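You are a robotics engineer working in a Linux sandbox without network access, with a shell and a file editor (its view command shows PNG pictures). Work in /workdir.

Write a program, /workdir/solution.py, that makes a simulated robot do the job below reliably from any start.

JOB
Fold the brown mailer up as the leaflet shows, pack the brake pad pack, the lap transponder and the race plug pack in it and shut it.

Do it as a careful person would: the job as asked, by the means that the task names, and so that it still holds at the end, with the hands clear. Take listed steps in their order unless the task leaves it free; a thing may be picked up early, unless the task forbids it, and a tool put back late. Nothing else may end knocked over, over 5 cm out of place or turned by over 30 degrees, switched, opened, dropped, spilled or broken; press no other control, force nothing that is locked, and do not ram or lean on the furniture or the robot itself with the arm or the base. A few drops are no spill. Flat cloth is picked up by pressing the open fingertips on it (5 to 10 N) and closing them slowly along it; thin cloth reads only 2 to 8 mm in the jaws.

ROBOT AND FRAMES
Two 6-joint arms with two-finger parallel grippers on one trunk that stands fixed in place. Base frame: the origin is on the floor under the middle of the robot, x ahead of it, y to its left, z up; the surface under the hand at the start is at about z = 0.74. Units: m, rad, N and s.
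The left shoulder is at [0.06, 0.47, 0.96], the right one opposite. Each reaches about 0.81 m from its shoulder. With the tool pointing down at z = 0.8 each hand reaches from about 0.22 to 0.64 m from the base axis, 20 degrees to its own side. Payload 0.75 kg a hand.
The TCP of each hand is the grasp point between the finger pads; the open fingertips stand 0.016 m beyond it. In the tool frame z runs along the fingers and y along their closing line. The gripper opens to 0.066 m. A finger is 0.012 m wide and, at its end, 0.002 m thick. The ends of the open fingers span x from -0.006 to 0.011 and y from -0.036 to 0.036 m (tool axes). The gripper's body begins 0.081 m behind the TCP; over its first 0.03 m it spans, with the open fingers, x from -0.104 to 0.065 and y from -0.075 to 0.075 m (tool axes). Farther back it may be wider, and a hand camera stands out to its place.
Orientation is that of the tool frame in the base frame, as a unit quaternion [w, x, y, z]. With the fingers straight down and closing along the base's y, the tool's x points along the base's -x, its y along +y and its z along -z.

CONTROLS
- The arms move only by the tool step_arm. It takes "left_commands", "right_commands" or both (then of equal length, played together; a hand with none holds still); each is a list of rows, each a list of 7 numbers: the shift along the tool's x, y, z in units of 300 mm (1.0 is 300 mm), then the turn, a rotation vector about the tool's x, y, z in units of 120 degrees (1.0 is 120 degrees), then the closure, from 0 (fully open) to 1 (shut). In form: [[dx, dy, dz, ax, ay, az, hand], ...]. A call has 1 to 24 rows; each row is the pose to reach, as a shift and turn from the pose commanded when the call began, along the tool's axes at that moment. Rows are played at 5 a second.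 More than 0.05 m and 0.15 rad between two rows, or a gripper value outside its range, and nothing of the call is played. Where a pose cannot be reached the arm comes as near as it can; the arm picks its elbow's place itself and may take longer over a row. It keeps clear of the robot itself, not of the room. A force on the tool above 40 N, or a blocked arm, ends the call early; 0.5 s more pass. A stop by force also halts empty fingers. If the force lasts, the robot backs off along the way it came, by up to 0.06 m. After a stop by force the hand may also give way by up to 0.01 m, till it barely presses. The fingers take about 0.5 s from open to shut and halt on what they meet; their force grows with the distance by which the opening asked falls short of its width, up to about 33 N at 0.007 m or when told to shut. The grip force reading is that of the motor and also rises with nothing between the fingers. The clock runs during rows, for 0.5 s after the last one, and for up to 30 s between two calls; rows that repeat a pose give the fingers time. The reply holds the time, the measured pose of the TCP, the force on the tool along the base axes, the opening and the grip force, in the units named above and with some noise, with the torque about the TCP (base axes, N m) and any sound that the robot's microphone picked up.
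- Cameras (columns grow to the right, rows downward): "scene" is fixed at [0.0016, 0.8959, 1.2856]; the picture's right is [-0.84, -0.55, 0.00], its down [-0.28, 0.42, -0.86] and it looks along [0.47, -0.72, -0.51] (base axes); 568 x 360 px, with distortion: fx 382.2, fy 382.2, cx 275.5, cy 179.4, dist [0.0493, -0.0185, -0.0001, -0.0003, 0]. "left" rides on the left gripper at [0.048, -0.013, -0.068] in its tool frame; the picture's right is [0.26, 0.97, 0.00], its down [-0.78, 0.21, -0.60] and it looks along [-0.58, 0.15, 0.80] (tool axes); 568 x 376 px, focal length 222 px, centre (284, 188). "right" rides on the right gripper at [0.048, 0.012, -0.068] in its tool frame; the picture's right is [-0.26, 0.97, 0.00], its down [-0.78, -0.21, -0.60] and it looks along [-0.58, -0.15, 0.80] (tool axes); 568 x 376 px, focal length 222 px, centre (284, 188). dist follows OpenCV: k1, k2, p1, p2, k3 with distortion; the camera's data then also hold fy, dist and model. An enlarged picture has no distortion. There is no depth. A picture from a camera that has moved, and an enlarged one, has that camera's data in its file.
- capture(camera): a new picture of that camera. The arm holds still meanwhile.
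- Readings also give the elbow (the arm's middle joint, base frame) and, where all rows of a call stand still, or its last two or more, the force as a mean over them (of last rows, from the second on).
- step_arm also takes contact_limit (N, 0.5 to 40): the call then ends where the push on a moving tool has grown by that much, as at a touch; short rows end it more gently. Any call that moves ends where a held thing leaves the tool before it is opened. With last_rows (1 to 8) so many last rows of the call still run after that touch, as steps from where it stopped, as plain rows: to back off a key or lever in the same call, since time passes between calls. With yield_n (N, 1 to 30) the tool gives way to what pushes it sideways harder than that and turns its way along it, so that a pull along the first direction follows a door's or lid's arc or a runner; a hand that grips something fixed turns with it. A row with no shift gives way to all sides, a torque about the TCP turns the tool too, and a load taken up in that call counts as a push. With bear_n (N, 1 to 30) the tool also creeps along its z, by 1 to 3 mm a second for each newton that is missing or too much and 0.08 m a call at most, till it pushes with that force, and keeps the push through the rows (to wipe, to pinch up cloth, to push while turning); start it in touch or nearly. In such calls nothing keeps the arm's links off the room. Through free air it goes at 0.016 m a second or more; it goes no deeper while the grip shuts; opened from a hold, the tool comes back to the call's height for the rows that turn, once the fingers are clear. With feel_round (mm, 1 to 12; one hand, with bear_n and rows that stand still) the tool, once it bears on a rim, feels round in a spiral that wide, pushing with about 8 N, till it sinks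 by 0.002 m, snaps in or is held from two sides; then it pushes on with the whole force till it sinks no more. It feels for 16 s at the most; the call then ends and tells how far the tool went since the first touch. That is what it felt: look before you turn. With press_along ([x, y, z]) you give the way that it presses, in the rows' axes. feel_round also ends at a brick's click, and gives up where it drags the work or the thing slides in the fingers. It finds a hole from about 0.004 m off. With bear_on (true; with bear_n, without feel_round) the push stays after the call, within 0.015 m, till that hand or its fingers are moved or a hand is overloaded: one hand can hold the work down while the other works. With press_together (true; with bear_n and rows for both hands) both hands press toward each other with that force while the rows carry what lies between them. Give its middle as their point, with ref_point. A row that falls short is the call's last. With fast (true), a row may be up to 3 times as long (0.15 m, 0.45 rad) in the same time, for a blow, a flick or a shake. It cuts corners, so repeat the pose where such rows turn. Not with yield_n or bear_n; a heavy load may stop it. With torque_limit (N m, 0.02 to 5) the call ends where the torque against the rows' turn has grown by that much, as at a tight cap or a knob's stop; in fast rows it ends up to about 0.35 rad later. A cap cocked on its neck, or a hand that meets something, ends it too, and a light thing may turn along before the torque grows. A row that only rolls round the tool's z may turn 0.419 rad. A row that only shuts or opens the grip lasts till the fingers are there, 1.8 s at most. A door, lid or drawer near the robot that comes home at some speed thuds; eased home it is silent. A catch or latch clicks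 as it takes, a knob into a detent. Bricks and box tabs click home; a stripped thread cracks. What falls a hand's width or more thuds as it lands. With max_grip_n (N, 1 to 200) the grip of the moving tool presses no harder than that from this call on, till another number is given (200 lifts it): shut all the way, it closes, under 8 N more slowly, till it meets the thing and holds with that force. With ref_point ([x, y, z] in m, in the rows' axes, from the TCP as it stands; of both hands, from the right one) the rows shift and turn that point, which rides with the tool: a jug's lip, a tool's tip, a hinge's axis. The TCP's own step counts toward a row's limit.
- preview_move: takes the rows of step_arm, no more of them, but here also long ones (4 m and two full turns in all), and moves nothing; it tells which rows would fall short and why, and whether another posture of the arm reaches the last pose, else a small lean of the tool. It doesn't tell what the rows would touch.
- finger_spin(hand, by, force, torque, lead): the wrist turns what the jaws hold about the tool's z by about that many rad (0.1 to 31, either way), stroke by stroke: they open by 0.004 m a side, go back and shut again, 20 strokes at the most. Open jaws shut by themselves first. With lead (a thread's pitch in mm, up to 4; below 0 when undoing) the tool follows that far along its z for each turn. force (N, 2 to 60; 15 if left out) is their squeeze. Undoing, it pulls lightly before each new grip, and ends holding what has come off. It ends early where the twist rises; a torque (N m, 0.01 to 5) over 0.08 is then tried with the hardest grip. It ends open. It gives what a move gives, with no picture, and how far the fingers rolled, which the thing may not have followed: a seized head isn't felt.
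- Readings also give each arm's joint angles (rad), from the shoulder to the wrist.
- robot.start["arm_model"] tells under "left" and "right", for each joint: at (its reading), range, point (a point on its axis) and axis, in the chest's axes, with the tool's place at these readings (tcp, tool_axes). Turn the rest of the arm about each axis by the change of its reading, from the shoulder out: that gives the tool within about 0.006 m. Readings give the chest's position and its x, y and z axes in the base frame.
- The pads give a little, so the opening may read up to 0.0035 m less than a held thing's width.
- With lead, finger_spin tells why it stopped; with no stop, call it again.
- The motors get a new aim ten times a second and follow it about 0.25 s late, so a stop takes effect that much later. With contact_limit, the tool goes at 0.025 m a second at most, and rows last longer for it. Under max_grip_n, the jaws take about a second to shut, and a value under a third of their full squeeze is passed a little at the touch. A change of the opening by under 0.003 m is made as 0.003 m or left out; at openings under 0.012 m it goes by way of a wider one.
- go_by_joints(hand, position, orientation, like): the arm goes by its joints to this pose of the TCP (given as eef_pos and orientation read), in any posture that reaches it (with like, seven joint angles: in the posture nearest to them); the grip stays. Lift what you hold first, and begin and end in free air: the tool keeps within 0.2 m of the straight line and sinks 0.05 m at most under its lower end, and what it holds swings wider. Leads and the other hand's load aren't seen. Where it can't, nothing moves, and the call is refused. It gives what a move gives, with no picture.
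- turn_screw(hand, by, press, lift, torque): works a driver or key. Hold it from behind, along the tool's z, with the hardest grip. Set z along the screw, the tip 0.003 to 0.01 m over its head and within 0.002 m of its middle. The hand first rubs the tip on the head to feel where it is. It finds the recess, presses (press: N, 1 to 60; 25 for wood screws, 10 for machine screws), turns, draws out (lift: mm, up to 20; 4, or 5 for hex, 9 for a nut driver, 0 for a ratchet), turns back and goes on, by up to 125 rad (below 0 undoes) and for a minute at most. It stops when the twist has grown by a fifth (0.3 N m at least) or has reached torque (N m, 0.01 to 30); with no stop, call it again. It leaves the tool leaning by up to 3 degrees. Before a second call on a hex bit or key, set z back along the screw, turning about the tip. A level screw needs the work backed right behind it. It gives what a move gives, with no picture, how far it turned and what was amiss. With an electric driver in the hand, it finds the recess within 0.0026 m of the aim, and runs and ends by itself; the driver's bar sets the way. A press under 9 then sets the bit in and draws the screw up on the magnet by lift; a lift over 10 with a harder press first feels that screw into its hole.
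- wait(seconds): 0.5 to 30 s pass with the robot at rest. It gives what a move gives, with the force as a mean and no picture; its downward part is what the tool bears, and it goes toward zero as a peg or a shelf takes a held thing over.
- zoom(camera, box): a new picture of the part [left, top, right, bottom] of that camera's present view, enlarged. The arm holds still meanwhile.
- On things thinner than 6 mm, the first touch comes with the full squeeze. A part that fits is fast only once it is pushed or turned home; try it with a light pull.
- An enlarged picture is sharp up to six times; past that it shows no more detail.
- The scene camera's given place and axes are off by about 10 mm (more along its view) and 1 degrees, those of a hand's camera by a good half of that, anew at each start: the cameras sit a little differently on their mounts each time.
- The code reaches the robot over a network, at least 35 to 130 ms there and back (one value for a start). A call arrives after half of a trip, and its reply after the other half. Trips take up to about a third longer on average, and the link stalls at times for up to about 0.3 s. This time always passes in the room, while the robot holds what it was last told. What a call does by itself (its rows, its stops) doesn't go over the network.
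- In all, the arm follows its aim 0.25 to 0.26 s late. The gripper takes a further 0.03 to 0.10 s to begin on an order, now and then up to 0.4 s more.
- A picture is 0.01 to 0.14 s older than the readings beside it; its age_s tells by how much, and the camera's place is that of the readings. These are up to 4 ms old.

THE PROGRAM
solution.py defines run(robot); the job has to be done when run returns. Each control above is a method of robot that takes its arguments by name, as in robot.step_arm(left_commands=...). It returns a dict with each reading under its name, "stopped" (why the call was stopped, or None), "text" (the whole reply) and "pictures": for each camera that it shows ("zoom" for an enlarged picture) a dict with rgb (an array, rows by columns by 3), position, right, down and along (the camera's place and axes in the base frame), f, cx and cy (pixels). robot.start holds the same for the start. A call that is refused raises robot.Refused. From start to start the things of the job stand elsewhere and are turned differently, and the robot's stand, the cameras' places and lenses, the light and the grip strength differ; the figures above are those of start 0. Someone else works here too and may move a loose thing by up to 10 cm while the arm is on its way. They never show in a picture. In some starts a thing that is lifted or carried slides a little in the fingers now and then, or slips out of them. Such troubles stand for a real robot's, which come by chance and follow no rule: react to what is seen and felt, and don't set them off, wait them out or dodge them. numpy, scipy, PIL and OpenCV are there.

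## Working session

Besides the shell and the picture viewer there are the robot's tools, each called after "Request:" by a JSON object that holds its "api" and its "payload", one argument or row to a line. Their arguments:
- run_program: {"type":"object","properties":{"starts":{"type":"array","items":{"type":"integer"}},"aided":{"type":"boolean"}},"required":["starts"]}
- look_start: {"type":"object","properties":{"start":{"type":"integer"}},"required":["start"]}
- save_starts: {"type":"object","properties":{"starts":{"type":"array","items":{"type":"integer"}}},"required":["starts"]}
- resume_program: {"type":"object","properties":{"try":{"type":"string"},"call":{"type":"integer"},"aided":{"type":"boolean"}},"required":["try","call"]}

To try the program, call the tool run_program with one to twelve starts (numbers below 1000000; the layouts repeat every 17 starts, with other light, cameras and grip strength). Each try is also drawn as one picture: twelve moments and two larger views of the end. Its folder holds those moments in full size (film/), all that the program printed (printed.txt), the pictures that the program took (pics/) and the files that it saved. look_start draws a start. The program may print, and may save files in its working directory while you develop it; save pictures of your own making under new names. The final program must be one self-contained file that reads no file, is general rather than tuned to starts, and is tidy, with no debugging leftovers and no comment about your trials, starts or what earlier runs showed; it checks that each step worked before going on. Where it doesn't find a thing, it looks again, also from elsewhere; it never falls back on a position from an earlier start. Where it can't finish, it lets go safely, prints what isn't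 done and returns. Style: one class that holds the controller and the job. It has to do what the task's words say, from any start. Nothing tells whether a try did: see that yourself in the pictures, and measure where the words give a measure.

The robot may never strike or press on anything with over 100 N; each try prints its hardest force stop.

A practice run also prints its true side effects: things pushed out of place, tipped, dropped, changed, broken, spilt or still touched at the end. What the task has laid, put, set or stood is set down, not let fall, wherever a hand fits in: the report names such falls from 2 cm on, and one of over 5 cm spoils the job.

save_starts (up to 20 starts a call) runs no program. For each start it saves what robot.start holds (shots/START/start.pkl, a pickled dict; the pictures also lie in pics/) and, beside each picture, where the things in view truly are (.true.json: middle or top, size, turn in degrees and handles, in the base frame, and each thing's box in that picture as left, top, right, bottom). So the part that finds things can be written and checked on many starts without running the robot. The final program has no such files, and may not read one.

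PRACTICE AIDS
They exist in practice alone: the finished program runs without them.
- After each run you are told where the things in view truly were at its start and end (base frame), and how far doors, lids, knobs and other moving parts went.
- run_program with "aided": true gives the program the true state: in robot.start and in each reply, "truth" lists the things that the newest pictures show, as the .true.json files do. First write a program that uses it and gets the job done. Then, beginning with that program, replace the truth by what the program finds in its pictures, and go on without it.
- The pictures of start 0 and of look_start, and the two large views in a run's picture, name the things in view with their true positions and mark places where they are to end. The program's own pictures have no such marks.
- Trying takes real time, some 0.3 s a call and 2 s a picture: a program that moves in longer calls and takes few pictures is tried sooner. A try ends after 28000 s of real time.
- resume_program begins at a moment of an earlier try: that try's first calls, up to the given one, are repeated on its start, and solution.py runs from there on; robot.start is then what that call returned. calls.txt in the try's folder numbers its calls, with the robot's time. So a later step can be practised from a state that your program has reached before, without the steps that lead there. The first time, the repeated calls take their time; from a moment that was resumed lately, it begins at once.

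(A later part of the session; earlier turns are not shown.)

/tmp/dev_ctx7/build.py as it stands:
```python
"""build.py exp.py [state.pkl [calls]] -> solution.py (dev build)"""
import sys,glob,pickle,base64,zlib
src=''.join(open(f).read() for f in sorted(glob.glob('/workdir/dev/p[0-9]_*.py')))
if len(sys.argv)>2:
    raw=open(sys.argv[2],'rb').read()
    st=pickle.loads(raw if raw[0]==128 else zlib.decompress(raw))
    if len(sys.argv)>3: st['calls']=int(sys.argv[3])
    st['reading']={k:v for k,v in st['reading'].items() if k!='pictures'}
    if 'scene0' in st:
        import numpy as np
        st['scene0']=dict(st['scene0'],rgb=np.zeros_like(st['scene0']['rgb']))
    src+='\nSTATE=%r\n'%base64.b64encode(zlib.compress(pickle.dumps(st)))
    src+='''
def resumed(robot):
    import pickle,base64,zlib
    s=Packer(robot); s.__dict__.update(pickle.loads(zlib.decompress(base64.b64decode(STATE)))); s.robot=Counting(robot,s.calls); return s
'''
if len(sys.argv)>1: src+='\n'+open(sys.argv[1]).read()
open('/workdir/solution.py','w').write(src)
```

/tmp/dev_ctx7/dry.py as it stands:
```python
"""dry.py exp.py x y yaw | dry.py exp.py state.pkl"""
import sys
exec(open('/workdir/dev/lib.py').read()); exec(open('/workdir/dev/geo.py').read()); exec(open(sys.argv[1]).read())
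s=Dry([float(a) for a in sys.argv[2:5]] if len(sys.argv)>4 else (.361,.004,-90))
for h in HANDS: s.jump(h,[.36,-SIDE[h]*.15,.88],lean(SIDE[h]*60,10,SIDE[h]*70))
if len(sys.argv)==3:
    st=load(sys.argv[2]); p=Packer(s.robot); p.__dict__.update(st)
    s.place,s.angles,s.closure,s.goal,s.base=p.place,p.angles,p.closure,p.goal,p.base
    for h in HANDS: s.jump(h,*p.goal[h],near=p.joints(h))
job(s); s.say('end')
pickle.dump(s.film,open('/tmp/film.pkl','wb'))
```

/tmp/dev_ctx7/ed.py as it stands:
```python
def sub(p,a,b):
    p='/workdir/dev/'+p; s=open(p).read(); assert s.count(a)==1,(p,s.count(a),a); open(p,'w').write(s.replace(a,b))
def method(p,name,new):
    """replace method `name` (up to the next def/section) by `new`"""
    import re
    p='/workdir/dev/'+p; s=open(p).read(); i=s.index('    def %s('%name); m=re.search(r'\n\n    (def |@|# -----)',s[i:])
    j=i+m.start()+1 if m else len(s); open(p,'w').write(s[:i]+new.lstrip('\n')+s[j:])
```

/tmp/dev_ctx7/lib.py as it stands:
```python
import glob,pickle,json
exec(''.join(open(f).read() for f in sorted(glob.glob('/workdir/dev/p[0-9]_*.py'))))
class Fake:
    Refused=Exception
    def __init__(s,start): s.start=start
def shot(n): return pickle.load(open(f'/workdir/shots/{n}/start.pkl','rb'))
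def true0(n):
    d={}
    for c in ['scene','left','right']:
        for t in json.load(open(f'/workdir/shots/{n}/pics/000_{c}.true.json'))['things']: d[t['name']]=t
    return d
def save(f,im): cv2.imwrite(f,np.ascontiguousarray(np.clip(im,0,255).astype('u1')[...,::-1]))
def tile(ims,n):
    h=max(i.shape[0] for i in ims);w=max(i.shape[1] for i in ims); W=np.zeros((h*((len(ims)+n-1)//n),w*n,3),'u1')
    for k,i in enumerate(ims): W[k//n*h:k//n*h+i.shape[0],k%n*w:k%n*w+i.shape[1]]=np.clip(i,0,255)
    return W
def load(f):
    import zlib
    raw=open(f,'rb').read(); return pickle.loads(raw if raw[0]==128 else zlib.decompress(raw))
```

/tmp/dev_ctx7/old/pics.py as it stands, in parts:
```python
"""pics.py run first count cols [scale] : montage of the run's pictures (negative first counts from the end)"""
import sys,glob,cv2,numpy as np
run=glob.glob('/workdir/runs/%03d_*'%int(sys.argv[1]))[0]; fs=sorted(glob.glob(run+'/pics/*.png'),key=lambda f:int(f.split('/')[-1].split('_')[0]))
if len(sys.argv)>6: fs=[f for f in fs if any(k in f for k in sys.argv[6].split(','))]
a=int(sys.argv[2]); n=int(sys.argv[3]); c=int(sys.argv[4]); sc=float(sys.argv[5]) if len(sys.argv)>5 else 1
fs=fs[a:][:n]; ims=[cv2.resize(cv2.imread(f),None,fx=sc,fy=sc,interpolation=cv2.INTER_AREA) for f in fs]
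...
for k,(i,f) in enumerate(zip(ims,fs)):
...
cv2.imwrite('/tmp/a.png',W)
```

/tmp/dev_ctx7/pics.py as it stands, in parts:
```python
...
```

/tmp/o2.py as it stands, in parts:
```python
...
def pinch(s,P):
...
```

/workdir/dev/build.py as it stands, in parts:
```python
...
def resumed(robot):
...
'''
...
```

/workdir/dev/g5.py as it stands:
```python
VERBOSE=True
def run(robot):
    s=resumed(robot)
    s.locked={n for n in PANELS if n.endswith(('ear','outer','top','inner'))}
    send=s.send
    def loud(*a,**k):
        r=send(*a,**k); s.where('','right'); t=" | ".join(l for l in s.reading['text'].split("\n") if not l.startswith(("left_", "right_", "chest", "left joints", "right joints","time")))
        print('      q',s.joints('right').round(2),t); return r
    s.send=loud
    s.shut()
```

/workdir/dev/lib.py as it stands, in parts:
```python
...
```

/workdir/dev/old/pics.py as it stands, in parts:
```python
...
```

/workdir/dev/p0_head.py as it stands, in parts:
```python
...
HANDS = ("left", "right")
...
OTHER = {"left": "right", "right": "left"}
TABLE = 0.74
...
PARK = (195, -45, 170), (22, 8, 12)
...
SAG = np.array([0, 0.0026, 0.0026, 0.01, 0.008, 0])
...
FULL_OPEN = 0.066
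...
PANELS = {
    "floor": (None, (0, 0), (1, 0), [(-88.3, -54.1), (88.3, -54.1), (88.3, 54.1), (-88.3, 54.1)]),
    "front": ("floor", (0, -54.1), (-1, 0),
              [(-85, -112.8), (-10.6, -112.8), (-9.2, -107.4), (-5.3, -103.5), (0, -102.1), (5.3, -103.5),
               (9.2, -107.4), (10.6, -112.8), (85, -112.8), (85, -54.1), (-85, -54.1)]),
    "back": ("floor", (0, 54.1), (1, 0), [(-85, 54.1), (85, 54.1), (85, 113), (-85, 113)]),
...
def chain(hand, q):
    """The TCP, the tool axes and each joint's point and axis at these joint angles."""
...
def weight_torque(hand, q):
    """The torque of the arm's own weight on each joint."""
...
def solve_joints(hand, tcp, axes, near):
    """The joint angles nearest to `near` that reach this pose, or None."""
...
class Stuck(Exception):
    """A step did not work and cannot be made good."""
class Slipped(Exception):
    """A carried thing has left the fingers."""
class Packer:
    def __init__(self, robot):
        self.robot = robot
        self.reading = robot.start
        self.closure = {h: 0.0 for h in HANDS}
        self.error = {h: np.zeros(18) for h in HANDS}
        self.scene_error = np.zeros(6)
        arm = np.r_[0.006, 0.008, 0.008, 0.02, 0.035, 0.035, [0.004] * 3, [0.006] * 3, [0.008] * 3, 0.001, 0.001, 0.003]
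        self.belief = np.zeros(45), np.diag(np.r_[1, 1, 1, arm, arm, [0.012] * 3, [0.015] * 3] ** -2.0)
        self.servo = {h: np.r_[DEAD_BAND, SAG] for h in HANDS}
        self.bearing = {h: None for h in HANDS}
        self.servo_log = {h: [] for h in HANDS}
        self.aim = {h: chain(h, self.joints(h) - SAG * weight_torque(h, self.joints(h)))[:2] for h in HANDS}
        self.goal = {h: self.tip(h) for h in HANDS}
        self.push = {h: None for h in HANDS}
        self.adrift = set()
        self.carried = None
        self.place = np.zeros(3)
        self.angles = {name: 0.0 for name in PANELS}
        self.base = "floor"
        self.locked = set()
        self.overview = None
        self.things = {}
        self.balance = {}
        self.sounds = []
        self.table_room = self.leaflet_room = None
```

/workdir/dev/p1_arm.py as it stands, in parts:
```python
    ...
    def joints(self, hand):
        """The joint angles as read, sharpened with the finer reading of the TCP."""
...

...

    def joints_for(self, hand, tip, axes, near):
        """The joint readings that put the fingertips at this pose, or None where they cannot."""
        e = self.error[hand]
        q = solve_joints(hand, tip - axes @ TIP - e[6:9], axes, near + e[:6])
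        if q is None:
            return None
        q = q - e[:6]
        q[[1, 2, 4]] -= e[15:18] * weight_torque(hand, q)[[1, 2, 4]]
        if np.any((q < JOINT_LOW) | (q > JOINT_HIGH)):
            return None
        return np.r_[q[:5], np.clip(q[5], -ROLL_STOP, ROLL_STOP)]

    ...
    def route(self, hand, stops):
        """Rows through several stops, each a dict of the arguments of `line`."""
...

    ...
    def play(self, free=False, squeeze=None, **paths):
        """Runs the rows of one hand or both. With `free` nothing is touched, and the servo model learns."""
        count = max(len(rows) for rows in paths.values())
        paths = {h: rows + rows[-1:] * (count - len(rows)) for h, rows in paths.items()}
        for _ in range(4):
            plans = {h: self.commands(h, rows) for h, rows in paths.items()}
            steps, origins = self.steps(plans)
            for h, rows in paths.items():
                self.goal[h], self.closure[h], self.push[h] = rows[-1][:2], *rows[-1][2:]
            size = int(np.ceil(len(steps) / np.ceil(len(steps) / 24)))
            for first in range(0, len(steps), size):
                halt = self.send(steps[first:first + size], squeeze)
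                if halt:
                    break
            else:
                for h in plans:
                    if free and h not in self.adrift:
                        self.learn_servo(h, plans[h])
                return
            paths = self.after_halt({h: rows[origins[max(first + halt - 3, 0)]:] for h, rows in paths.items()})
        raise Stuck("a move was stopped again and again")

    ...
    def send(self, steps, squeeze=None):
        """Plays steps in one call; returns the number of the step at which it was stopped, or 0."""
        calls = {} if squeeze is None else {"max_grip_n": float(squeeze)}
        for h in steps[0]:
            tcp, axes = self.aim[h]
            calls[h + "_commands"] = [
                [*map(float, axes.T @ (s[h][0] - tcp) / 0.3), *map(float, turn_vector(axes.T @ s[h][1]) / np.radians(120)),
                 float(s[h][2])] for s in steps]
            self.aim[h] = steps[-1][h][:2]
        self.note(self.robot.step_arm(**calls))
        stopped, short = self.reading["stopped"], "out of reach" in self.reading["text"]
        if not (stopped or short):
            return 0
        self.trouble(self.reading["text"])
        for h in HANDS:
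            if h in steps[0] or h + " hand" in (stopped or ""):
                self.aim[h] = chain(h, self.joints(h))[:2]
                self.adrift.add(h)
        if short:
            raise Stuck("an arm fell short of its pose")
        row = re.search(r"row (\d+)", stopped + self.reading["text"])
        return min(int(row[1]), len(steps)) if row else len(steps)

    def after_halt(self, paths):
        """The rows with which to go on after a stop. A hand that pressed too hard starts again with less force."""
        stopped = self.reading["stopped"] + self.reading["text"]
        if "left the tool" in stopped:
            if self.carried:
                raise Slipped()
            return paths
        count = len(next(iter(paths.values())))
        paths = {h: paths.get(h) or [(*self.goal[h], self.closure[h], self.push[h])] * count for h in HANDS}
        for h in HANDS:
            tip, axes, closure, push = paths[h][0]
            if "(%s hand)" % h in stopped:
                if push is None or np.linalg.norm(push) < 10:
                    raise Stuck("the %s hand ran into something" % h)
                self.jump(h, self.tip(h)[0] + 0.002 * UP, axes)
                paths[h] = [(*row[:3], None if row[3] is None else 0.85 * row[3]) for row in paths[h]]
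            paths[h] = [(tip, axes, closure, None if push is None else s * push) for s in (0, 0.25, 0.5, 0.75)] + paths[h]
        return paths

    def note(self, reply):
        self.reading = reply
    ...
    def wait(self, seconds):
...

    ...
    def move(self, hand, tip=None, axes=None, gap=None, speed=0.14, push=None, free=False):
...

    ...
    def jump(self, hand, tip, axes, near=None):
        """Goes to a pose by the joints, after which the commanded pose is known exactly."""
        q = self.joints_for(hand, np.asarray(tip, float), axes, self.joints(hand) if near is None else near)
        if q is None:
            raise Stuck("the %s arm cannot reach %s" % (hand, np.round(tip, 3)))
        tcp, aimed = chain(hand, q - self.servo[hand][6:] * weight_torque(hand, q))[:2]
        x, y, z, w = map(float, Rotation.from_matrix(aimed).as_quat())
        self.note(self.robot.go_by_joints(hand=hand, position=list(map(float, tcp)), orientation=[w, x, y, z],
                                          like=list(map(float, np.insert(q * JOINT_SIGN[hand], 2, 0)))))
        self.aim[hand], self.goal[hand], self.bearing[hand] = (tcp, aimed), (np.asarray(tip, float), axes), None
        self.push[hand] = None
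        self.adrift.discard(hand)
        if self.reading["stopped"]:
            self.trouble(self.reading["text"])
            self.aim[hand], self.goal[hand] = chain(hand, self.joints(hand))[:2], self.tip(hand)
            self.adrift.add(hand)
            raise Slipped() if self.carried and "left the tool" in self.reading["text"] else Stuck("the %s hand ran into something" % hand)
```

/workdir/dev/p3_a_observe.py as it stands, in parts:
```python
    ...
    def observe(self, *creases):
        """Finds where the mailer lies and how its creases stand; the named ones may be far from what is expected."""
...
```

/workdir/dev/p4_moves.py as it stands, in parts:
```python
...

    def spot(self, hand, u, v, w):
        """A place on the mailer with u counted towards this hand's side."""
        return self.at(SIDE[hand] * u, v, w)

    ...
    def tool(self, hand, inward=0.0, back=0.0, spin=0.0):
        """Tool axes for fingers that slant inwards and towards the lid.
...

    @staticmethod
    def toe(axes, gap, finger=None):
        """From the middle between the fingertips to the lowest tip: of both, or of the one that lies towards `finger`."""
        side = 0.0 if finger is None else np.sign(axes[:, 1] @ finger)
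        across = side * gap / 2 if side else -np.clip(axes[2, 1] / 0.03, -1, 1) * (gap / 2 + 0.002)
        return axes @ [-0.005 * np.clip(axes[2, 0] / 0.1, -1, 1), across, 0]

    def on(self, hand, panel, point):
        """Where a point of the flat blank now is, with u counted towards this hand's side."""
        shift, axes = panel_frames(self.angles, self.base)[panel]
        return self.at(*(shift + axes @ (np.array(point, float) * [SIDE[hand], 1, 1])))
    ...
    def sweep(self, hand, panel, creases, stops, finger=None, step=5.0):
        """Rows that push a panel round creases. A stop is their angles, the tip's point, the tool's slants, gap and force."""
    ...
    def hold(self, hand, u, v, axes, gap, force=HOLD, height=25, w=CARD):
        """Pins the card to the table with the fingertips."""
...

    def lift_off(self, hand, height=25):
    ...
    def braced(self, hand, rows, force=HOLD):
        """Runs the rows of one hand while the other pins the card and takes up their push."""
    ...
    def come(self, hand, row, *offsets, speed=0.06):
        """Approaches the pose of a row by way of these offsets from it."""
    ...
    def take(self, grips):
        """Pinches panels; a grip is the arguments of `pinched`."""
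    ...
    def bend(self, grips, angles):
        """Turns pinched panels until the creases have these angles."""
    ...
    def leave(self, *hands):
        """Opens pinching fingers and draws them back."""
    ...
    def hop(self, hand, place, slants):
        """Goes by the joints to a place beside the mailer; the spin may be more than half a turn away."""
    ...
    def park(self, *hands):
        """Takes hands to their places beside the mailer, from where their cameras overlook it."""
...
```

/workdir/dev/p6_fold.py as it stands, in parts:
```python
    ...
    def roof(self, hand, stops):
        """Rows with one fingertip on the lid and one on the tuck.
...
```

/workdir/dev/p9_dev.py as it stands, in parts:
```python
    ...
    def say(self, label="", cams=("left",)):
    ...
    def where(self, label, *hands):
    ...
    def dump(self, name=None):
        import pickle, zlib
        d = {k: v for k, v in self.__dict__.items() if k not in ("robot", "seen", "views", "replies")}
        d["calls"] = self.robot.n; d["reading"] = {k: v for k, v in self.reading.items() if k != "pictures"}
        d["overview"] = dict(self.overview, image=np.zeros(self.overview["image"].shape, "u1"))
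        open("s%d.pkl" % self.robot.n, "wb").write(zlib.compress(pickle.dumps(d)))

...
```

```bash
cd /workdir; sed -i 's/not in ("robot", "seen", "views", "replies")/not in ("robot", "seen", "views", "replies", "send")/' dev/p9_dev.py; python3 dev/build.py dev/g5.py data/052_15/s443.pkl
```

```text
(no output)
```

Request:
{"api": "resume_program", "payload": {
  "try": "052_start15",
  "call": 443,
  "aided": true
}}

```text
start 15: the program ran to its end; ended at 776 s after 39 calls; force stops 0; side effects: none; picture: runs/054_start15/film.png
truly, at the start (base frame, m): brown mailer middle [0.415, -0.14, 0.741], turned -20.0 degrees; brake pad pack middle [0.446, 0.355, 0.748], turned -161.0 degrees; brown mailer inside top [0.416, -0.136, 0.743], turned -20.0 degrees; lap transponder middle [0.511, -0.356, 0.749], turned -83.0 degrees; race plug pack middle [0.408, -0.334, 0.751], turned -162.0 degrees; brown mailer front wall middle [0.386, -0.218, 0.741], turned to 0.0 degrees (shut 90.0, open 0.0); brown mailer right front ear middle [0.489, -0.255, 0.741], turned to -0.0 degrees (shut 90.0, open 0.0); brown mailer left back ear middle [0.341, -0.025, 0.741], turned to 0.0 degrees (shut 90.0, open 0.0); brown mailer left front ear middle [0.285, -0.179, 0.741], turned to -0.0 degrees (shut 90.0, open 0.0); brown mailer left lid wing middle [0.38, 0.05, 0.741], turned to 0.0 degrees (shut 90.0, open 0.0); brown mailer left inner wall middle [0.243, -0.077, 0.741], turned to 0.0 degrees (shut 90.0, open 0.0); brown mailer left wall top middle [0.273, -0.088, 0.741], turned to 0.0 degrees (shut 90.0, open 0.0); brown mailer left outer wall middle [0.304, -0.099, 0.741], turned to -0.0 degrees (shut 90.0, open 0.0); brown mailer right outer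 wall middle [0.526, -0.181, 0.741], turned to -0.0 degrees (shut 90.0, open 0.0); brown mailer right wall top middle [0.557, -0.192, 0.741], turned to 0.0 degrees (shut 90.0, open 0.0); brown mailer back wall middle [0.444, -0.061, 0.741], turned to -0.0 degrees (shut 90.0, open 0.0)
truly, at the end (base frame, m): brown mailer middle [0.389, 0.008, 0.741], turned -92.0 degrees; brown mailer left wall top middle [0.392, 0.094, 0.801], turned to 80.8 degrees (shut 90.0, open 0.0); brown mailer right wall top middle [0.385, -0.077, 0.801], turned to 80.6 degrees (shut 90.0, open 0.0); brown mailer left outer wall middle [0.392, 0.097, 0.771], turned to 89.6 degrees (shut 90.0, open 0.0); brown mailer left lid wing middle [0.391, 0.085, 0.78], turned to 90.1 degrees (shut 90.0, open 0.0); brown mailer right lid wing middle [0.385, -0.069, 0.78], turned to 88.9 degrees (shut 90.0, open 0.0); brown mailer right outer wall middle [0.385, -0.08, 0.771], turned to 89.6 degrees (shut 90.0, open 0.0); brown mailer left inner wall middle [0.392, 0.09, 0.773], turned to 98.4 degrees (shut 90.0, open 0.0); brown mailer right inner wall middle [0.386, -0.073, 0.773], turned to 98.7 degrees (shut 90.0, open 0.0); brown mailer lid middle [0.389, 0.008, 0.801], turned to 88.1 degrees (shut 90.0, open 0.0); brown mailer tuck flap middle [0.337, 0.011, 0.776], turned to 91.5 degrees (shut 90.0, open 0.0); brown mailer front wall middle [0.334, 0.011, 0.771], turned to 89.3 degrees (shut 90.0, open 0.0); brown mailer back wall middle [0.442, 0.006, 0.771], turned to 91.1 degrees (shut 90.0, open 0.0)
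truly, parts that move: brown mailer front wall turns from 90 (shut) to 0 (open) degrees: 0 at the start, 0 to 89.5 on the way, 89.3 at the end; brown mailer right front ear turns from 90 (shut) to 0 (open) degrees: -0 at the start, -0 to -0 on the way, -0 at the end; brown mailer left back ear turns from 90 (shut) to 0 (open) degrees: 0 at the start, 0 to 90.7 on the way, 90.5 at the end; brown mailer left front ear turns from 90 (shut) to 0 (open) degrees: -0 at the start, -0 to -0 on the way, -0 at the end; brown mailer left lid wing turns from 90 (shut) to 0 (open) degrees: 0 at the start, 0 to 90.2 on the way, 90.1 at the end; brown mailer left inner wall turns from 90 (shut) to 0 (open) degrees: 0 at the start, 0 to 98.5 on the way, 98.4 at the end; brown mailer left wall top turns from 90 (shut) to 0 (open) degrees: 0 at the start, 0 to 80.8 on the way, 80.8 at the end; brown mailer left outer wall turns from 90 (shut) to 0 (open) degrees: -0 at the start, -0 to 90.4 on the way, 89.6 at the end
 | M [-3. -0.  1.] 0.9 t0 | l [-85. -29.  62.]/[-1.3 -1.5 -2. ]
    #454 r [ 28.6  29.4 167.8]/[-1.4 -0.  -2.7] g2.0 F[-3.  1. -2.]
      q [ 1.11  0.49  1.76 -1.54  0.72  0.7 ] 
    #455 r [ 48.5 -16.5 193.9]/[ 1.5 -0.  -1.8] g39.9 F[-9.  5. -5.]
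      q [ 1.19  0.35  1.9  -1.48  0.79  0.69] 
    #456 r [ 51.1 -23.5 216.3]/[1.1 1.5 1.3] g66.0 F[-3.  2. -6.]
      q [ 1.21  0.29  1.9  -1.42  0.8   0.63] 
[obs t=727 #459] q0.90 moved [ 1. -0.  1.] lid=-0 tuck=53 | l [-85. -29.  62.]/[-1.2 -1.4 -2.1]
    #460 r [ 12.1  27.7 147.2]/[ 0.1 -0.3  0.3] g66.0 F[-2.  1.  5.]
      q [ 0.81  0.64  1.19  0.3   1.   -0.79] 
    #461 r [ 13.6 -20.9 134.5]/[ 1.6 40.1 32.5] g66.0 F[-11.  12.  -1.]
      q [ 0.89  0.54  1.4   0.29  0.87 -0.73] 
    #462 r [ 13.3 -46.8 117.1]/[ 1.3 14.3 15.2] g66.7 F[13. -7. 16.]
      q [ 0.91  0.53  1.5   0.37  0.81 -0.76] 
    #464 r [ 11.2  -7.5 152.4]/[ 7.2 10.1 13.2] g66.0 F[ 20. -12.  11.]
      q [ 0.74  0.8   0.92  0.62  1.43 -0.79] 
[lid bent t=744 #466] back=87.1 LBE=90.7 lid=26.3 tuck=47.6 | M [-2. -3.  2.] -0.9 t0 | l [-87. -27.  61.]/[-2.1 -0.4 -2.9] r [ 11.  -8. 152.]/[ 7.2 10.1 13.2]
    #467 r [ 11.3  -1.5 131.5]/[ 7.9 32.  49.3] g53.5 F[ 2.  2. 11.]
      q [ 0.94  0.51  1.52  0.    0.63 -0.57] 
    #468 r [ 10.8 -14.4  94.4]/[ 7.5 19.1 12.1] g47.9 F[ 3.  1. 16.]
      q [ 1.12  0.56  1.75 -1.29  0.51  0.62] 
[62 t=751 #470] back=90.8 lid=43.6 tuck=116.9 | M [-2. -3.  1.] -0.9 t0 | l [-88. -28.  61.]/[-2.7 -0.9 -3. ] r [ 11. -14.  94.]/[ 7.5 19.1 12.1]
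TROUBLE #471 time: 755.9 | stopped in row 18 (right hand): the held thing left the tool; the commanded pose is now the measured one
    #471 r [  5.5 -39.4  68.6]/[2.1 9.9 8.1] g43.2 F[-3.  2.  0.]
      q [ 1.    0.58  1.61 -0.03  0.49 -0.46] stopped in row 18 (right hand): the held thing left the tool; the commanded pose is now the measured one
    #472 r [ -0.3 -49.8  66. ]/[-3.7 -0.5  5.5] g49.2 F[ 9. -8.  3.]
      q [ 0.9   0.67  1.41  0.46  0.82 -0.82] 
    #474 r [  1.  -48.6 116.7]/[-2.4  0.7  6.1] g49.5 F[-1.  0. -7.]
      q [ 0.9   0.59  1.38  0.43  0.92 -0.76] 
    #475 r [  0.7 -48.3 117.4]/[-2.7  1.   6.8] g49.5 F[-0. -0. -5.]
      q [ 0.9   0.59  1.38  0.43  0.93 -0.76] 
    #476 r [195.6 -41.6 177.7]/[0.6 3.4 7.7] g66.0 F[-6.  7. -2.]
      q [ 0.63  0.01  2.05  0.42  0.76 -0.9 ] 
    #478 r [195.4 -44.7 172.6]/[0.4 0.3 2.6] g66.0 F[ 3. -4. -0.]
      q [ 0.64  0.02  2.06  0.4   0.76 -0.88] 
[obs t=775 #482] q0.98 moved [-2. -0. -1.] lid=87 tuck=88(92) |
```

```bash
cd /workdir; sed -n 60,138p dev/geo.py; python3 dev/pics.py 54 -7 4 2 1.4
```

```text
                if np.linalg.norm(l-[0,0,-.07],axis=1).min()>.17: continue
                for n,(eq,_,_) in P.items(): s.mark((h[0],n[:1] if n[0]=='f' else n,pn),dist(eq,l)-.0014)
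            for n,(_,p,c) in P.items():
                w=tcp+c@A.T
                if n[0]!='f': s.mark((h[0],n,'TABLE'),w[:,2].min()-TABLE)
                s.mark((h[0],n,'PLATFORM'),np.maximum(w[:,0]-.185,w[:,2]-.845).min())
            low=clouds[h][clouds[h][:,2]<TABLE+.026]; s.__dict__.setdefault('low',[]).append(((low-o)@R)[::7,:2])
            s.mark((h[0],'q4',''),abs(s.q[h][4])*.04); s.mark((h[0],'reach',''),.603-np.linalg.norm(pts[3]-pts[0]))
            s.mark((h[0],'limit',''),(np.minimum(s.q[h]-JOINT_LOW,JOINT_HIGH-s.q[h])-[0,0,0,0,0,.26]).min()*.1)
        d,i=cKDTree(clouds['left']).query(clouds['right']); j=d.argmin()
        s.mark(('hands','L'+names['left'][i[j]],'R'+names['right'][j]),d[j]-.015)
        for h in HANDS:
            s.mark(('hands',h[0]+'fore',''),cKDTree(fore[h]).query(clouds[OTHER[h]])[0].min()-.05)
            for pn in PANELS:
                w=o+(F[pn][0]+panel_cloud(pn)@F[pn][1].T)@R.T/1000
                s.mark((h[0],'fore',pn),cKDTree(fore[h]).query(w[::3])[0].min()-.035)
        s.film.append((s.label,dict(angles),{h:(s.q[h].copy(),s.closure[h]) for h in HANDS},s.place.copy(),s.base))
    def play(s,free=False,squeeze=None,**paths):
        n=max(len(r) for r in paths.values()); s.rows+=n+2.5
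        for k in range(n):
            ang=s.angles
            for h,rows in paths.items():
                r=rows[min(k,len(rows)-1)]; q=s.joints_for(h,r[0],r[1],s.q[h])
                if q is None: s.mark((h[0],'UNREACHABLE',''),-1)
                else:
                    if np.abs(q-s.q[h]).max()>.6: s.mark((h[0],'FLIP',''),-np.abs(q-s.q[h]).max()/1000)
                    s.q[h]=q
                s.goal[h],s.closure[h]=r[:2],r[2]
                s.reading[h+'_gripper_width']=FULL_OPEN*(1-r[2])
                a=next((a for t,a in s.track[::-1] if t is r[0]),None) or next((a for t,a in s.track[::-1] if k<n-1 and np.linalg.norm(t-r[0])<1e-9 and r[0] is not rows[0][0]),None)
                if a: ang={m:(ang[m] if m.startswith(OTHER[h]) and ang is not s.angles else a[m]) for m in a}
            s.check(ang)
        s.track=s.track[-300:]
    def swing(s,hand,panel,point,angles,*a,**k):
        before=dict(s.angles); rows=Packer.swing(s,hand,panel,point,angles,*a,**k)
        for i,r in enumerate(rows):
            f=(i+1)/len(rows); s.track.append((r[0],{n:before[n]+f*(s.angles[n]-before[n]) for n in before}))
        return rows
    def observe(s,*a,**k): s.say('obs '+' '.join(a)[:9])
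    def sweep(s,*a,**k):
        s.pre=dict(s.angles); return Packer.sweep(s,*a,**k)
    def come(s,*a,**k):
        keep,tr=s.angles,s.track; s.angles=s.pre; s.track=[]; Packer.come(s,*a,**k); s.angles,s.track=keep,tr
    def trace(s,r): s.track.append((r[0],dict(s.angles)))
    def wait(s,t): s.rows+=t*5
    def fix(s,d): pass
    def send(s,steps,squeeze=None): s.rows+=len(steps)+2.5
    def jump(s,hand,tip,axes,near=None):
        q=s.joints_for(hand,np.asarray(tip,float),axes,s.q[hand] if near is None else near); s.goal[hand]=(np.asarray(tip,float),axes)
        if q is None: return s.mark((hand[0],'UNREACHABLE','jump'),-1)
        for k in np.linspace(s.q[hand],q,10)[1 if s.rows else 9:]:
            s.q[hand]=k
            if s.rows: s.check(s.angles)
    def settle(s,*a,**k): pass
    def reach_goal(s,*a,**k): pass
    def where(s,*a,**k): pass
    def dump(s,*a,**k): pass
    def say(s,label='',*a,**k):
        bad=[(k,d) for k,d in s.worst.items() if d<(float(__import__("os").environ.get("M",.012)) if k[1]!="f" else -.0005 if k[2]=='floor' else .003)]
        print('%-14s t=%3.0f'%(label,s.rows*.2),'; '.join('%s %.0f'%(' '.join(x for x in k if x),d*1000) for k,d in sorted(bad,key=lambda x:x[1])[:9]))
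        s.worst={}; s.label=label; return {}
def sketch(frame,az=-60,el=30,size=380,scale=.95):
    label,angles,hands,place,base=frame; F=panel_frames(angles,base); R=rz(place[2]); o=np.array([place[0],place[1],TABLE])
    C=(rz(np.radians(az+90))@rx(np.radians(90-el))); faces=[]
    for n in PANELS:
        faces.append((F[n][0]+np.c_[np.array(PANELS[n][3]),np.full(len(PANELS[n][3]),1.4)]@F[n][1].T,(215,170,115)))
    for h,(q,c) in hands.items():
        tcp,A=chain(h,q)[:2]
        for n,p in hand_parts(h,FULL_OPEN*(1-c)).items():
            w=(tcp+p@A.T-o)@R*1000; faces+=[(w[t],(90,110,200) if h=='left' else (90,170,110)) for t in ConvexHull(p).simplices]
    im=np.full((size,size,3),245.); zb=np.full((size,size),-1e9); Y,X=np.mgrid[:size,:size]
    for p,col in faces:
        c=(p-[0,10,80])@C*scale; px=np.c_[size/2+c[:,0],size/2-c[:,1]]; nrm=unit(np.cross(c-c.mean(0),np.roll(c,-1,0)-c.mean(0)).sum(0))
        if abs(nrm[2])<.02: continue
        m=np.zeros((size,size),'u1'); cv2.fillPoly(m,[np.round(px).astype('i4')],1)
        if len(p)>3: cv2.polylines(m,[np.round(px).astype('i4')],True,2)
        z=c[0,2]-(nrm[0]*(X-size/2-c[0,0])+nrm[1]*(size/2-Y-c[0,1]))/nrm[2]; k=(m>0)&(z>zb); zb[k]=z[k]
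        im[k]=np.array(col)*(.55+.45*abs(nrm@unit([.3,.5,.8]))); im[k&(m==2)]=40
    im=im.astype('u1'); cv2.putText(im,label,(3,14),0,.45,(0,0,0),1); return im
```

View /tmp/a.png

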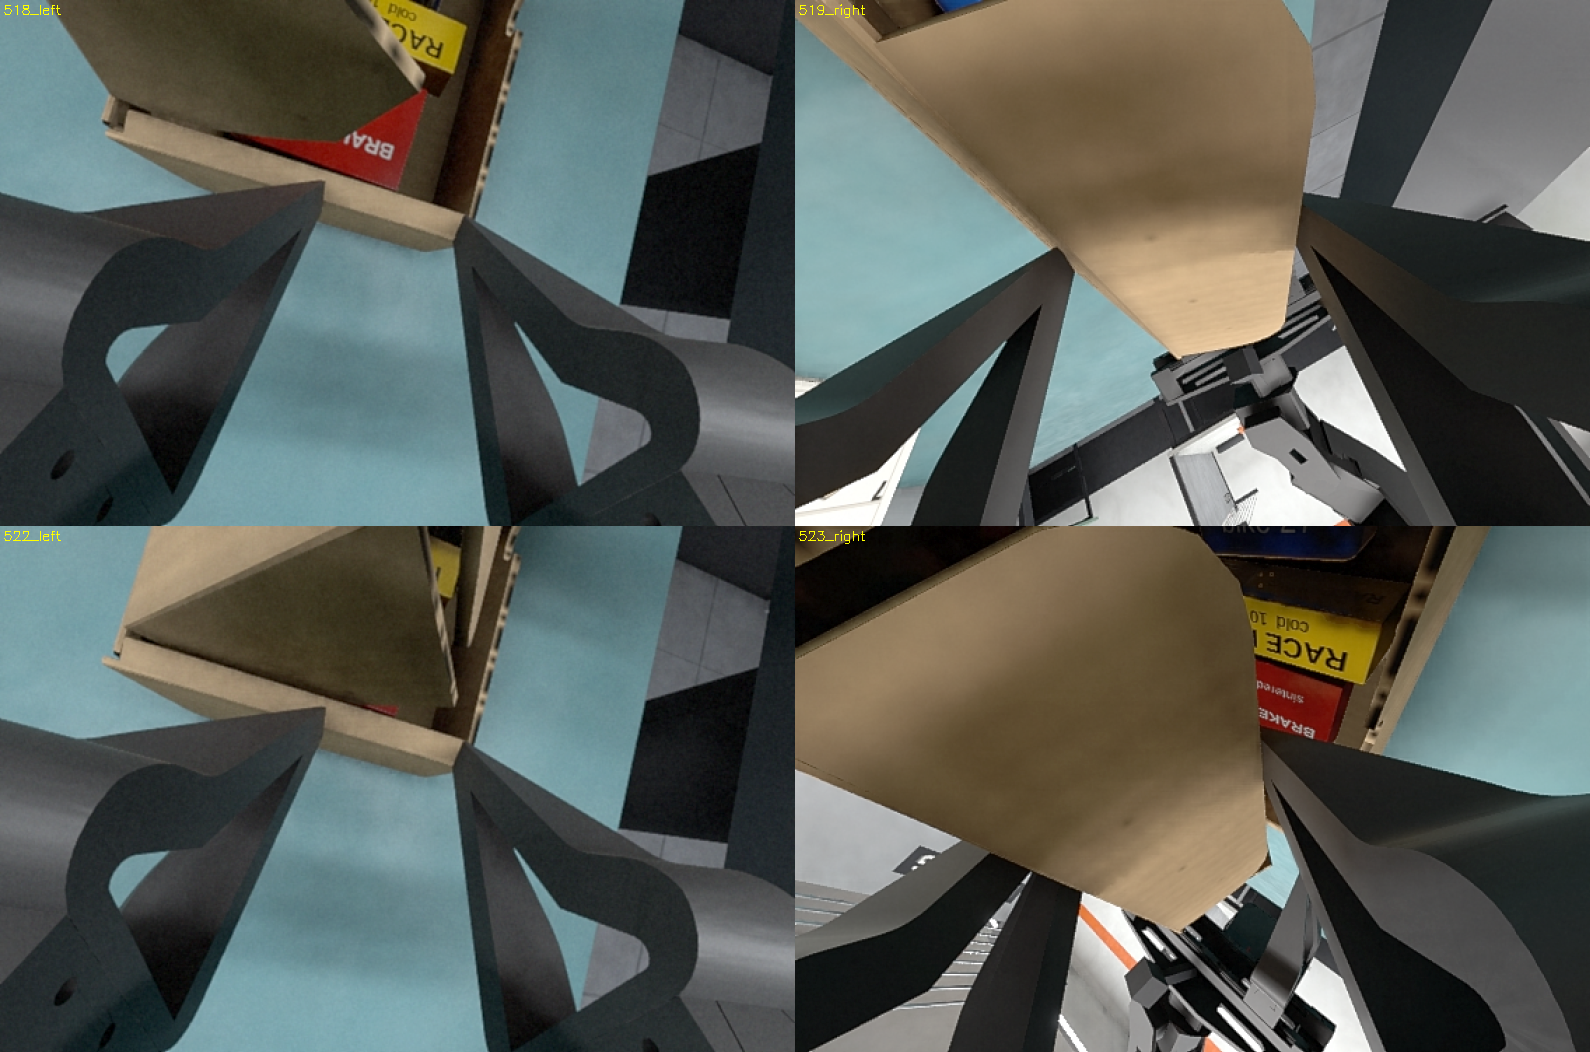

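```bash
cd /workdir; python3 - <<'EOF'
exec(open('/workdir/dev/lib.py').read())
for f in sorted(glob.glob('runs/054_start15/s*.pkl'))+['data/049_6/s451.pkl','data/049_6/s455.pkl']+sorted(glob.glob('runs/046_start5/s*.pkl'))[:2]:
    s=Packer(Fake(shot(0))); s.__dict__.update(load(f)); h='right'
    q=s.joints(h); a=solve_joints(h,*s.aim[h],q); g=s.joints_for(h,*s.goal[h],q)
    tcp,ax,pts,hg=chain(h,q); tau=np.cross(hg,tcp-pts)@s.reading[h+'_force']+hg@s.reading[h+'_ft_torque']
    print(f[-20:],'q-aim',((q-a)*1000).round(0),'q-goal',((q-g)*1000).round(0),'tau',tau.round(2))
EOF
```

```text
054_start15/s448.pkl q-aim [ 3. 17. 25. -3. -6.  5.] q-goal [ 6. -7.  7. -3. -3.  6.] tau [-0.13  2.42  1.77 -0.2  -0.03  0.09]
054_start15/s453.pkl q-aim [ 8.  6. 13.  7. -4. -4.] q-goal [ 5.  1. -3.  3.  4. -3.] tau [-0.86 -1.71  1.15  0.78  1.22  0.01]
054_start15/s459.pkl q-aim [ -8.  22.  25. -10. -12.  11.] q-goal [ -5.  -5.   7. -13.  -7.  10.] tau [ 0.37  2.8   0.92  0.23 -1.   -0.08]
054_start15/s466.pkl q-aim [-17. -17.  17. -13.   6. -32.] q-goal [-20. -24.  -1.  -8.  10. -30.] tau [-0.71 -5.69  0.97 -0.68  4.19 -0.32]
054_start15/s470.pkl q-aim [-26. -15. -10.  -1.   7. -49.] q-goal [-33. -16.  -8.  -3.  12. -48.] tau [-1.36 -8.57 -4.79 -1.48  1.3  -0.2 ]
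054_start15/s482.pkl q-aim [-1.  2. 12. -2. -1.  1.] q-goal [-1. -9.  3. -0. -3.  1.] tau [ 0.02  0.15  1.49 -0.09  0.76  0.07]
data/049_6/s451.pkl q-aim [-23. -12.  10. -10.   5. -29.] q-goal [-25. -18. -10.  -6.   9. -27.] tau [-0.41 -5.16  1.04 -0.55  3.52 -0.26]
data/049_6/s455.pkl q-aim [-14.   5.  -7.  15.   2. -10.] q-goal [-21.   5.  -5.  13.   8.  -9.] tau [-0.97 -2.92 -1.97 -0.3   0.27  0.09]
/046_start5/s410.pkl q-aim [ 5.  4. -3.  2. -4.  2.] q-goal [-1.  3. -0. -0.  2.  3.] tau [ 0.51 -2.38 -1.71 -0.13 -0.35  0.11]
/046_start5/s412.pkl q-aim [  1.  -0.  11. -10.   7.   5.] q-goal [-1.  3. -1. -7.  3.  3.] tau [-0.61 -2.    1.   -0.04  0.89 -0.1 ]
```

```bash
cd /workdir; python3 - <<'EOF'
exec(open('/workdir/dev/ed.py').read())
f='p6_fold.py'
method(f,'shut','''
    def fold_tuck(self, hand):
        """Breaks the tuck flap's crease with a pinch."""
        grips = {hand: ("tuck", (30, 231), 18)}
        self.move(hand, self.spot(hand, 120, 10, 245))
        self.take(grips)
        self.bend(grips, dict(tuck=105, lid=-16))
        self.wait(4)
        self.say("105")
        self.bend(grips, dict(tuck=55, lid=5))
        self.leave(hand)
        self.move(hand, self.spot(hand, 50, -25, 215), gap=FULL_OPEN)
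        self.observe("lid", "tuck")

    def bend_lid(self, hand):
        """Breaks the lid's crease from behind, which leads the wings in between the side walls."""
        now, point = self.angles["lid"], (12, 203)
        stops = [(now - 6, point, (22, -14, 0), 0, 0), (now + 8, point, (22, -14, 0), 0, 2), (62, point, (22, -8, 0), 0, 3),
                 (24, point, (22, -14, 0), 0, 0)]
        rows = self.sweep(hand, "lid", "lid", stops[:3], step=3)
        self.come(hand, rows[0], (0, 0, 65))
        self.braced(hand, rows, 22)
        self.wait(2)
        self.say("lid 62", cams=HANDS)
        self.braced(hand, self.sweep(hand, "lid", "lid", stops[2:]), 22)
        self.angles["lid"] = 32
        self.above_lid(hand)

    def above_lid(self, hand):
        self.play(**{hand: self.route(hand, [dict(), dict(tip=np.r_[self.goal[hand][0][:2], TABLE + 0.185]),
                                             dict(tip=self.spot(hand, 30, -15, 190), axes=self.tool(hand, 22, -14, 0), gap=FULL_OPEN)])})
        self.observe("lid", "tuck")

    def tuck_in(self, hand):
        """Steers the tuck flap in behind the front wall with one finger while the other presses the lid down."""
        lid, tuck = self.angles["lid"], self.angles["tuck"]
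        stops = [(lid, min(tuck, 75) - 10, 6, 39, 0, 0), (38, 70, 5, 39, 0, 1.5), (41, 90, 5, 39, 0, 2), (44, 116, 4, 39, 0, 3), (50, 114, 0, 39, 0.5, 2.8),
                 (62, 110, 0, 39, 2, 2.3), (70, 102, 0, 30, 4, 1.5), (78, 90, 0, 19, 4, 0), (80, 20, 0, 22, 4, 0), (91, -15, 0, 22, 6, 0)]
        self.come(hand, self.roof(hand, stops[:1])[0], (0, 5, 35))
        self.angles["back"] = 89
        self.braced(hand, self.roof(hand, stops[:6]), 22)
        self.say("62", cams=HANDS)
        self.braced(hand, self.roof(hand, stops[5:]), 22)
        self.wait(4)
        self.where("pressed", hand)
        self.angles.update(lid=90, tuck=90)
        self.above_lid(hand)

    def shut(self, hand="right"):
        other = OTHER[hand]
        self.hop(other, (200, -10, 130), (25, -5, 180))
        self.hold(other, 91.5, -22, self.tool(other, 38, 0, 180), 0.044, force=22, w=61)
        self.observe("lid", "tuck")
        self.until(lambda: self.angles["tuck"] > 45, self.fold_tuck, hand)
        self.until(lambda: self.angles["lid"] > 22, self.bend_lid, hand)
        self.until(self.is_shut, self.tuck_in, hand)
        self.lift_off(other, 30)
        self.park(hand)
        self.move(other, self.spot(other, 200, -10, 130))
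        self.hop(other, *PARK)
        self.observe("lid")
        if not self.is_shut():
            raise Stuck("the lid has come open again")

    def is_shut(self):
        return self.angles["back"] + self.angles["lid"] > 173 and self.angles["tuck"] > 75
''')
sub('p4_moves.py','''    def spot(self, hand''','''    @staticmethod
    def until(done, step, *arguments, tries=3):
        """Repeats a step until it has worked."""
        for _ in range(tries):
            if not done():
                step(*arguments)
        if not done():
            raise Stuck("the step '%s' did not work" % step.__name__.replace("_", " "))

    def spot(self, hand''')
f='p1_arm.py'
sub(f,'''                self.aim[h] = chain(h, self.joints(h))[:2]
                self.adrift.add(h)''','''                self.aim[h] = self.likely_aim(h)
                self.adrift.add(h)''')
sub(f,'''chain(hand, self.joints(hand))[:2], self.tip(hand)''','''self.likely_aim(hand), self.tip(hand)''')
sub(f,'''    def joints_for(''','''    def likely_aim(self, hand):
        """The pose that must be commanded for the sagging arm to stand where it does."""
        q = self.joints(hand)
        return chain(hand, q - self.servo[hand][6:] * weight_torque(hand, q))[:2]

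    def joints_for(''')
sub('p0_head.py','''{h: chain(h, self.joints(h) - SAG * weight_torque(h, self.joints(h)))[:2] for h in HANDS}''','''{h: self.likely_aim(h) for h in HANDS}''')
method(f,'after_halt','''
    def after_halt(self, paths):
        """The rows with which to go on after a stop. A hand that pressed too hard starts again with less force."""
        stopped = self.reading["stopped"] + self.reading["text"]
        lost = "left the tool" in stopped
        if lost and self.carried:
            raise Slipped()
        count = len(next(iter(paths.values())))
        paths = {h: paths.get(h) or [(*self.goal[h], self.closure[h], self.push[h])] * count for h in HANDS}
        for h in HANDS:
            tip, axes, closure, push = paths[h][0]
            if "(%s hand)" % h in stopped and not lost:
                if push is None or np.linalg.norm(push) < 10:
                    raise Stuck("the %s hand ran into something" % h)
                paths[h] = [(*row[:3], None if row[3] is None else 0.85 * row[3]) for row in paths[h]]
            if h in self.adrift:
                self.jump(h, *self.tip(h))
            paths[h] = [(tip, axes, closure, None if push is None else s * push) for s in (0, 0.25, 0.5, 0.75)] + paths[h]
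        return paths
''')
EOF
cat > dev/g5.py <<'EOF'
VERBOSE=True
def run(robot):
    s=resumed(robot)
    s.locked={n for n in PANELS if n.endswith(('ear','outer','top','inner'))}
    s.shut()
def job(s): s.bend_lid('right'); s.tuck_in('right')
EOF
python3 dev/dry.py dev/g5.py runs/054_start15/s459.pkl;  python3 dev/build.py dev/g5.py data/052_15/s443.pkl
```

```text
lid 62         t= 12 r UNREACHABLE -1000; r reach -2; l f left outer -1; l f left top -1; r f lid -0; r f tuck -0; l f left wing 2; l f left inner 2; l f front 3
obs lid tuck   t= 15 l f left outer -1; l f left top -1; r f lid 0; l f left wing 2; l f left inner 2; r f tuck 2; l f front 3; l cam tuck 12
62             t= 23 l f left outer -1; l f left top -1; r f tuck 0; r f lid 1; l f left wing 2; l f left inner 2; l f front 3; l cam tuck 12
obs lid tuck   t= 37 r f lid -1; l f left outer -1; l f left top -1; r f tuck -0; l f lid 2; l f left wing 2; l f left inner 2; l f front 3
end            t= 37 
```

Request:
{"api": "resume_program", "payload": {
  "try": "052_start15",
  "call": 443,
  "aided": true
}}

```text
start 15: the program crashed; ended at 727 s after 16 calls; force stops 0; side effects: post box left side is still touched; post box left roll is still touched; picture: runs/055_start15/film.png
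truly, at the start (base frame, m): brown mailer middle [0.415, -0.14, 0.741], turned -20.0 degrees; brake pad pack middle [0.446, 0.355, 0.748], turned -161.0 degrees; brown mailer inside top [0.416, -0.136, 0.743], turned -20.0 degrees; lap transponder middle [0.511, -0.356, 0.749], turned -83.0 degrees; race plug pack middle [0.408, -0.334, 0.751], turned -162.0 degrees; brown mailer front wall middle [0.386, -0.218, 0.741], turned to 0.0 degrees (shut 90.0, open 0.0); brown mailer right front ear middle [0.489, -0.255, 0.741], turned to -0.0 degrees (shut 90.0, open 0.0); brown mailer left back ear middle [0.341, -0.025, 0.741], turned to 0.0 degrees (shut 90.0, open 0.0); brown mailer left front ear middle [0.285, -0.179, 0.741], turned to -0.0 degrees (shut 90.0, open 0.0); brown mailer left lid wing middle [0.38, 0.05, 0.741], turned to 0.0 degrees (shut 90.0, open 0.0); brown mailer left inner wall middle [0.243, -0.077, 0.741], turned to 0.0 degrees (shut 90.0, open 0.0); brown mailer left wall top middle [0.273, -0.088, 0.741], turned to 0.0 degrees (shut 90.0, open 0.0); brown mailer left outer wall middle [0.304, -0.099, 0.741], turned to -0.0 degrees (shut 90.0, open 0.0); brown mailer right outer wall middle [0.526, -0.181, 0.741], turned to -0.0 degrees (shut 90.0, open 0.0); brown mailer right wall top middle [0.557, -0.192, 0.741], turned to 0.0 degrees (shut 90.0, open 0.0); brown mailer back wall middle [0.444, -0.061, 0.741], turned to -0.0 degrees (shut 90.0, open 0.0)
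truly, at the end (base frame, m): brown mailer middle [0.39, 0.01, 0.741], turned -91.0 degrees; brake pad pack middle [0.396, 0.051, 0.751], turned -3.0 degrees; brown mailer inside top [0.394, 0.01, 0.743], turned -91.0 degrees; lap transponder middle [0.39, -0.037, 0.752], turned -179.0 degrees; race plug pack middle [0.39, 0.006, 0.754], turned -2.0 degrees; brown mailer left wall top middle [0.392, 0.094, 0.801], turned to 80.8 degrees (shut 90.0, open 0.0); brown mailer left outer wall middle [0.392, 0.098, 0.771], turned to 90.4 degrees (shut 90.0, open 0.0); brown mailer left inner wall middle [0.392, 0.091, 0.773], turned to 98.4 degrees (shut 90.0, open 0.0); brown mailer left lid wing middle [0.421, 0.086, 0.853], turned to 90.1 degrees (shut 90.0, open 0.0); brown mailer tuck flap middle [0.418, 0.009, 0.919], turned to 54.4 degrees (shut 90.0, open 0.0); brown mailer front wall middle [0.336, 0.011, 0.771], turned to 89.5 degrees (shut 90.0, open 0.0); brown mailer lid middle [0.441, 0.008, 0.853], turned to 1.0 degrees (shut 90.0, open 0.0); brown mailer right lid wing middle [0.418, -0.069, 0.853], turned to 87.5 degrees (shut 90.0, open 0.0); brown mailer back wall middle [0.443, 0.008, 0.771], turned to 90.9 degrees (shut 90.0, open 0.0); brown mailer right wall top middle [0.388, -0.076, 0.801], turned to 80.5 degrees (shut 90.0, open 0.0); brown mailer right outer wall middle [0.388, -0.079, 0.771], turned to 89.6 degrees (shut 90.0, open 0.0)
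truly, parts that move: brown mailer front wall turns from 90 (shut) to 0 (open) degrees: 0 at the start, 0 to 89.5 on the way, 89.5 at the end; brown mailer right front ear turns from 90 (shut) to 0 (open) degrees: -0 at the start, -0 to -0 on the way, -0 at the end; brown mailer left back ear turns from 90 (shut) to 0 (open) degrees: 0 at the start, 0 to 90 on the way, 90 at the end; brown mailer left front ear turns from 90 (shut) to 0 (open) degrees: -0 at the start, -0 to -0 on the way, -0 at the end; brown mailer left lid wing turns from 90 (shut) to 0 (open) degrees: 0 at the start, 0 to 90.2 on the way, 90.1 at the end; brown mailer left inner wall turns from 90 (shut) to 0 (open) degrees: 0 at the start, 0 to 98.5 on the way, 98.4 at the end; brown mailer left wall top turns from 90 (shut) to 0 (open) degrees: 0 at the start, 0 to 80.8 on the way, 80.8 at the end; brown mailer left outer wall turns from 90 (shut) to 0 (open) degrees: -0 at the start, -0 to 90.4 on the way, 90.4 at the end
[obs t=704 #448] q0.93 moved [ 3.  2. -1.] lid=3 tuck=-2(0) RW=87 | l [-87. -24.  63.]/[ 0.4 -1.8 -1.2]
[105 t=721 #453] back=87.0 lid=-6.8 tuck=99.4 | M [-3. -1.  1.] 1.0 t0 | l [-84. -29.  63.]/[ 0.1 -1.8 -1.4]
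[obs t=727 #459] q0.90 moved [ 0. -0.  0.] lid=-0 tuck=54 | l [-84. -29.  63.]/[ 0.1 -1.8 -1.4]
Traceback (most recent call last):
  File "solution.py", line 1835, in run
    s.shut()
    ~~~~~~^^
  File "solution.py", line 1745, in shut
    self.until(lambda: self.angles["lid"] > 22, self.bend_lid, hand)
    ~~~~~~~~~~^^^^^^^^^^^^^^^^^^^^^^^^^^^^^^^^^^^^^^^^^^^^^^^^^^^^^^
  File "solution.py", line 1058, in until
    step(*arguments)
    ~~~~^^^^^^^^^^^^
  File "solution.py", line 1711, in bend_lid
    self.come(hand, rows[0], (0, 0, 65))
    ~~~~~~~~~^^^^^^^^^^^^^^^^^^^^^^^^^^^
  File "solution.py", line 1151, in come
    self.play(**{hand: self.route(hand, stops + [dict(tip=tip, speed=speed)])})
    ~~~~~~~~~^^^^^^^^^^^^^^^^^^^^^^^^^^^^^^^^^^^^^^^^^^^^^^^^^^^^^^^^^^^^^^^^^^
  File "solution.py", line 417, in play
    plans = {h: self.commands(h, rows) for h, rows in paths.items()}
                ~~~~~~~~~~~~~^^^^^^^^^
  File "solution.py", line 399, in commands
    raise Stuck("the %s arm cannot reach %s" % (hand, np.round(tip, 3)))
<run_path>.Stuck: the right arm cannot reach [ 0.459 -0.007  0.954]
```

```bash
cd /workdir; python3 - <<'EOF'
exec(open('/workdir/dev/ed.py').read())
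sub('p6_fold.py','''        now, point = self.angles["lid"], (12, 203)
        stops = [(now - 6, point, (22, -14, 0), 0, 0), (now + 8, point, (22, -14, 0), 0, 2), (62, point, (22, -8, 0), 0, 3),
                 (24, point, (22, -14, 0), 0, 0)]
''','''        now = self.angles["lid"]
        stops = [(angle, (12, 203), (32, -6, 0), 0, force) for angle, force in ((now - 6, 0), (now + 8, 2), (62, 3), (24, 0))]
''')
EOF
python3 dev/dry.py dev/g5.py runs/054_start15/s459.pkl;  python3 dev/build.py dev/g5.py data/052_15/s443.pkl
```

```text
lid 62         t= 11 l f left outer -1; l f left top -1; r f lid -0; r f tuck -0; l f left wing 2; l f left inner 2; l f front 3; l cam tuck 8
obs lid tuck   t= 15 l f left outer -1; l f left top -1; r f tuck -0; r f lid -0; l f left wing 2; l f left inner 2; l f front 3; l cam tuck 12
62             t= 23 l f left outer -1; l f left top -1; r f tuck 0; r f lid 1; l f left wing 2; l f left inner 2; l f front 3; l cam tuck 12
obs lid tuck   t= 37 r f lid -1; l f left outer -1; l f left top -1; r f tuck -0; l f lid 2; l f left wing 2; l f left inner 2; l f front 3
end            t= 37 
```

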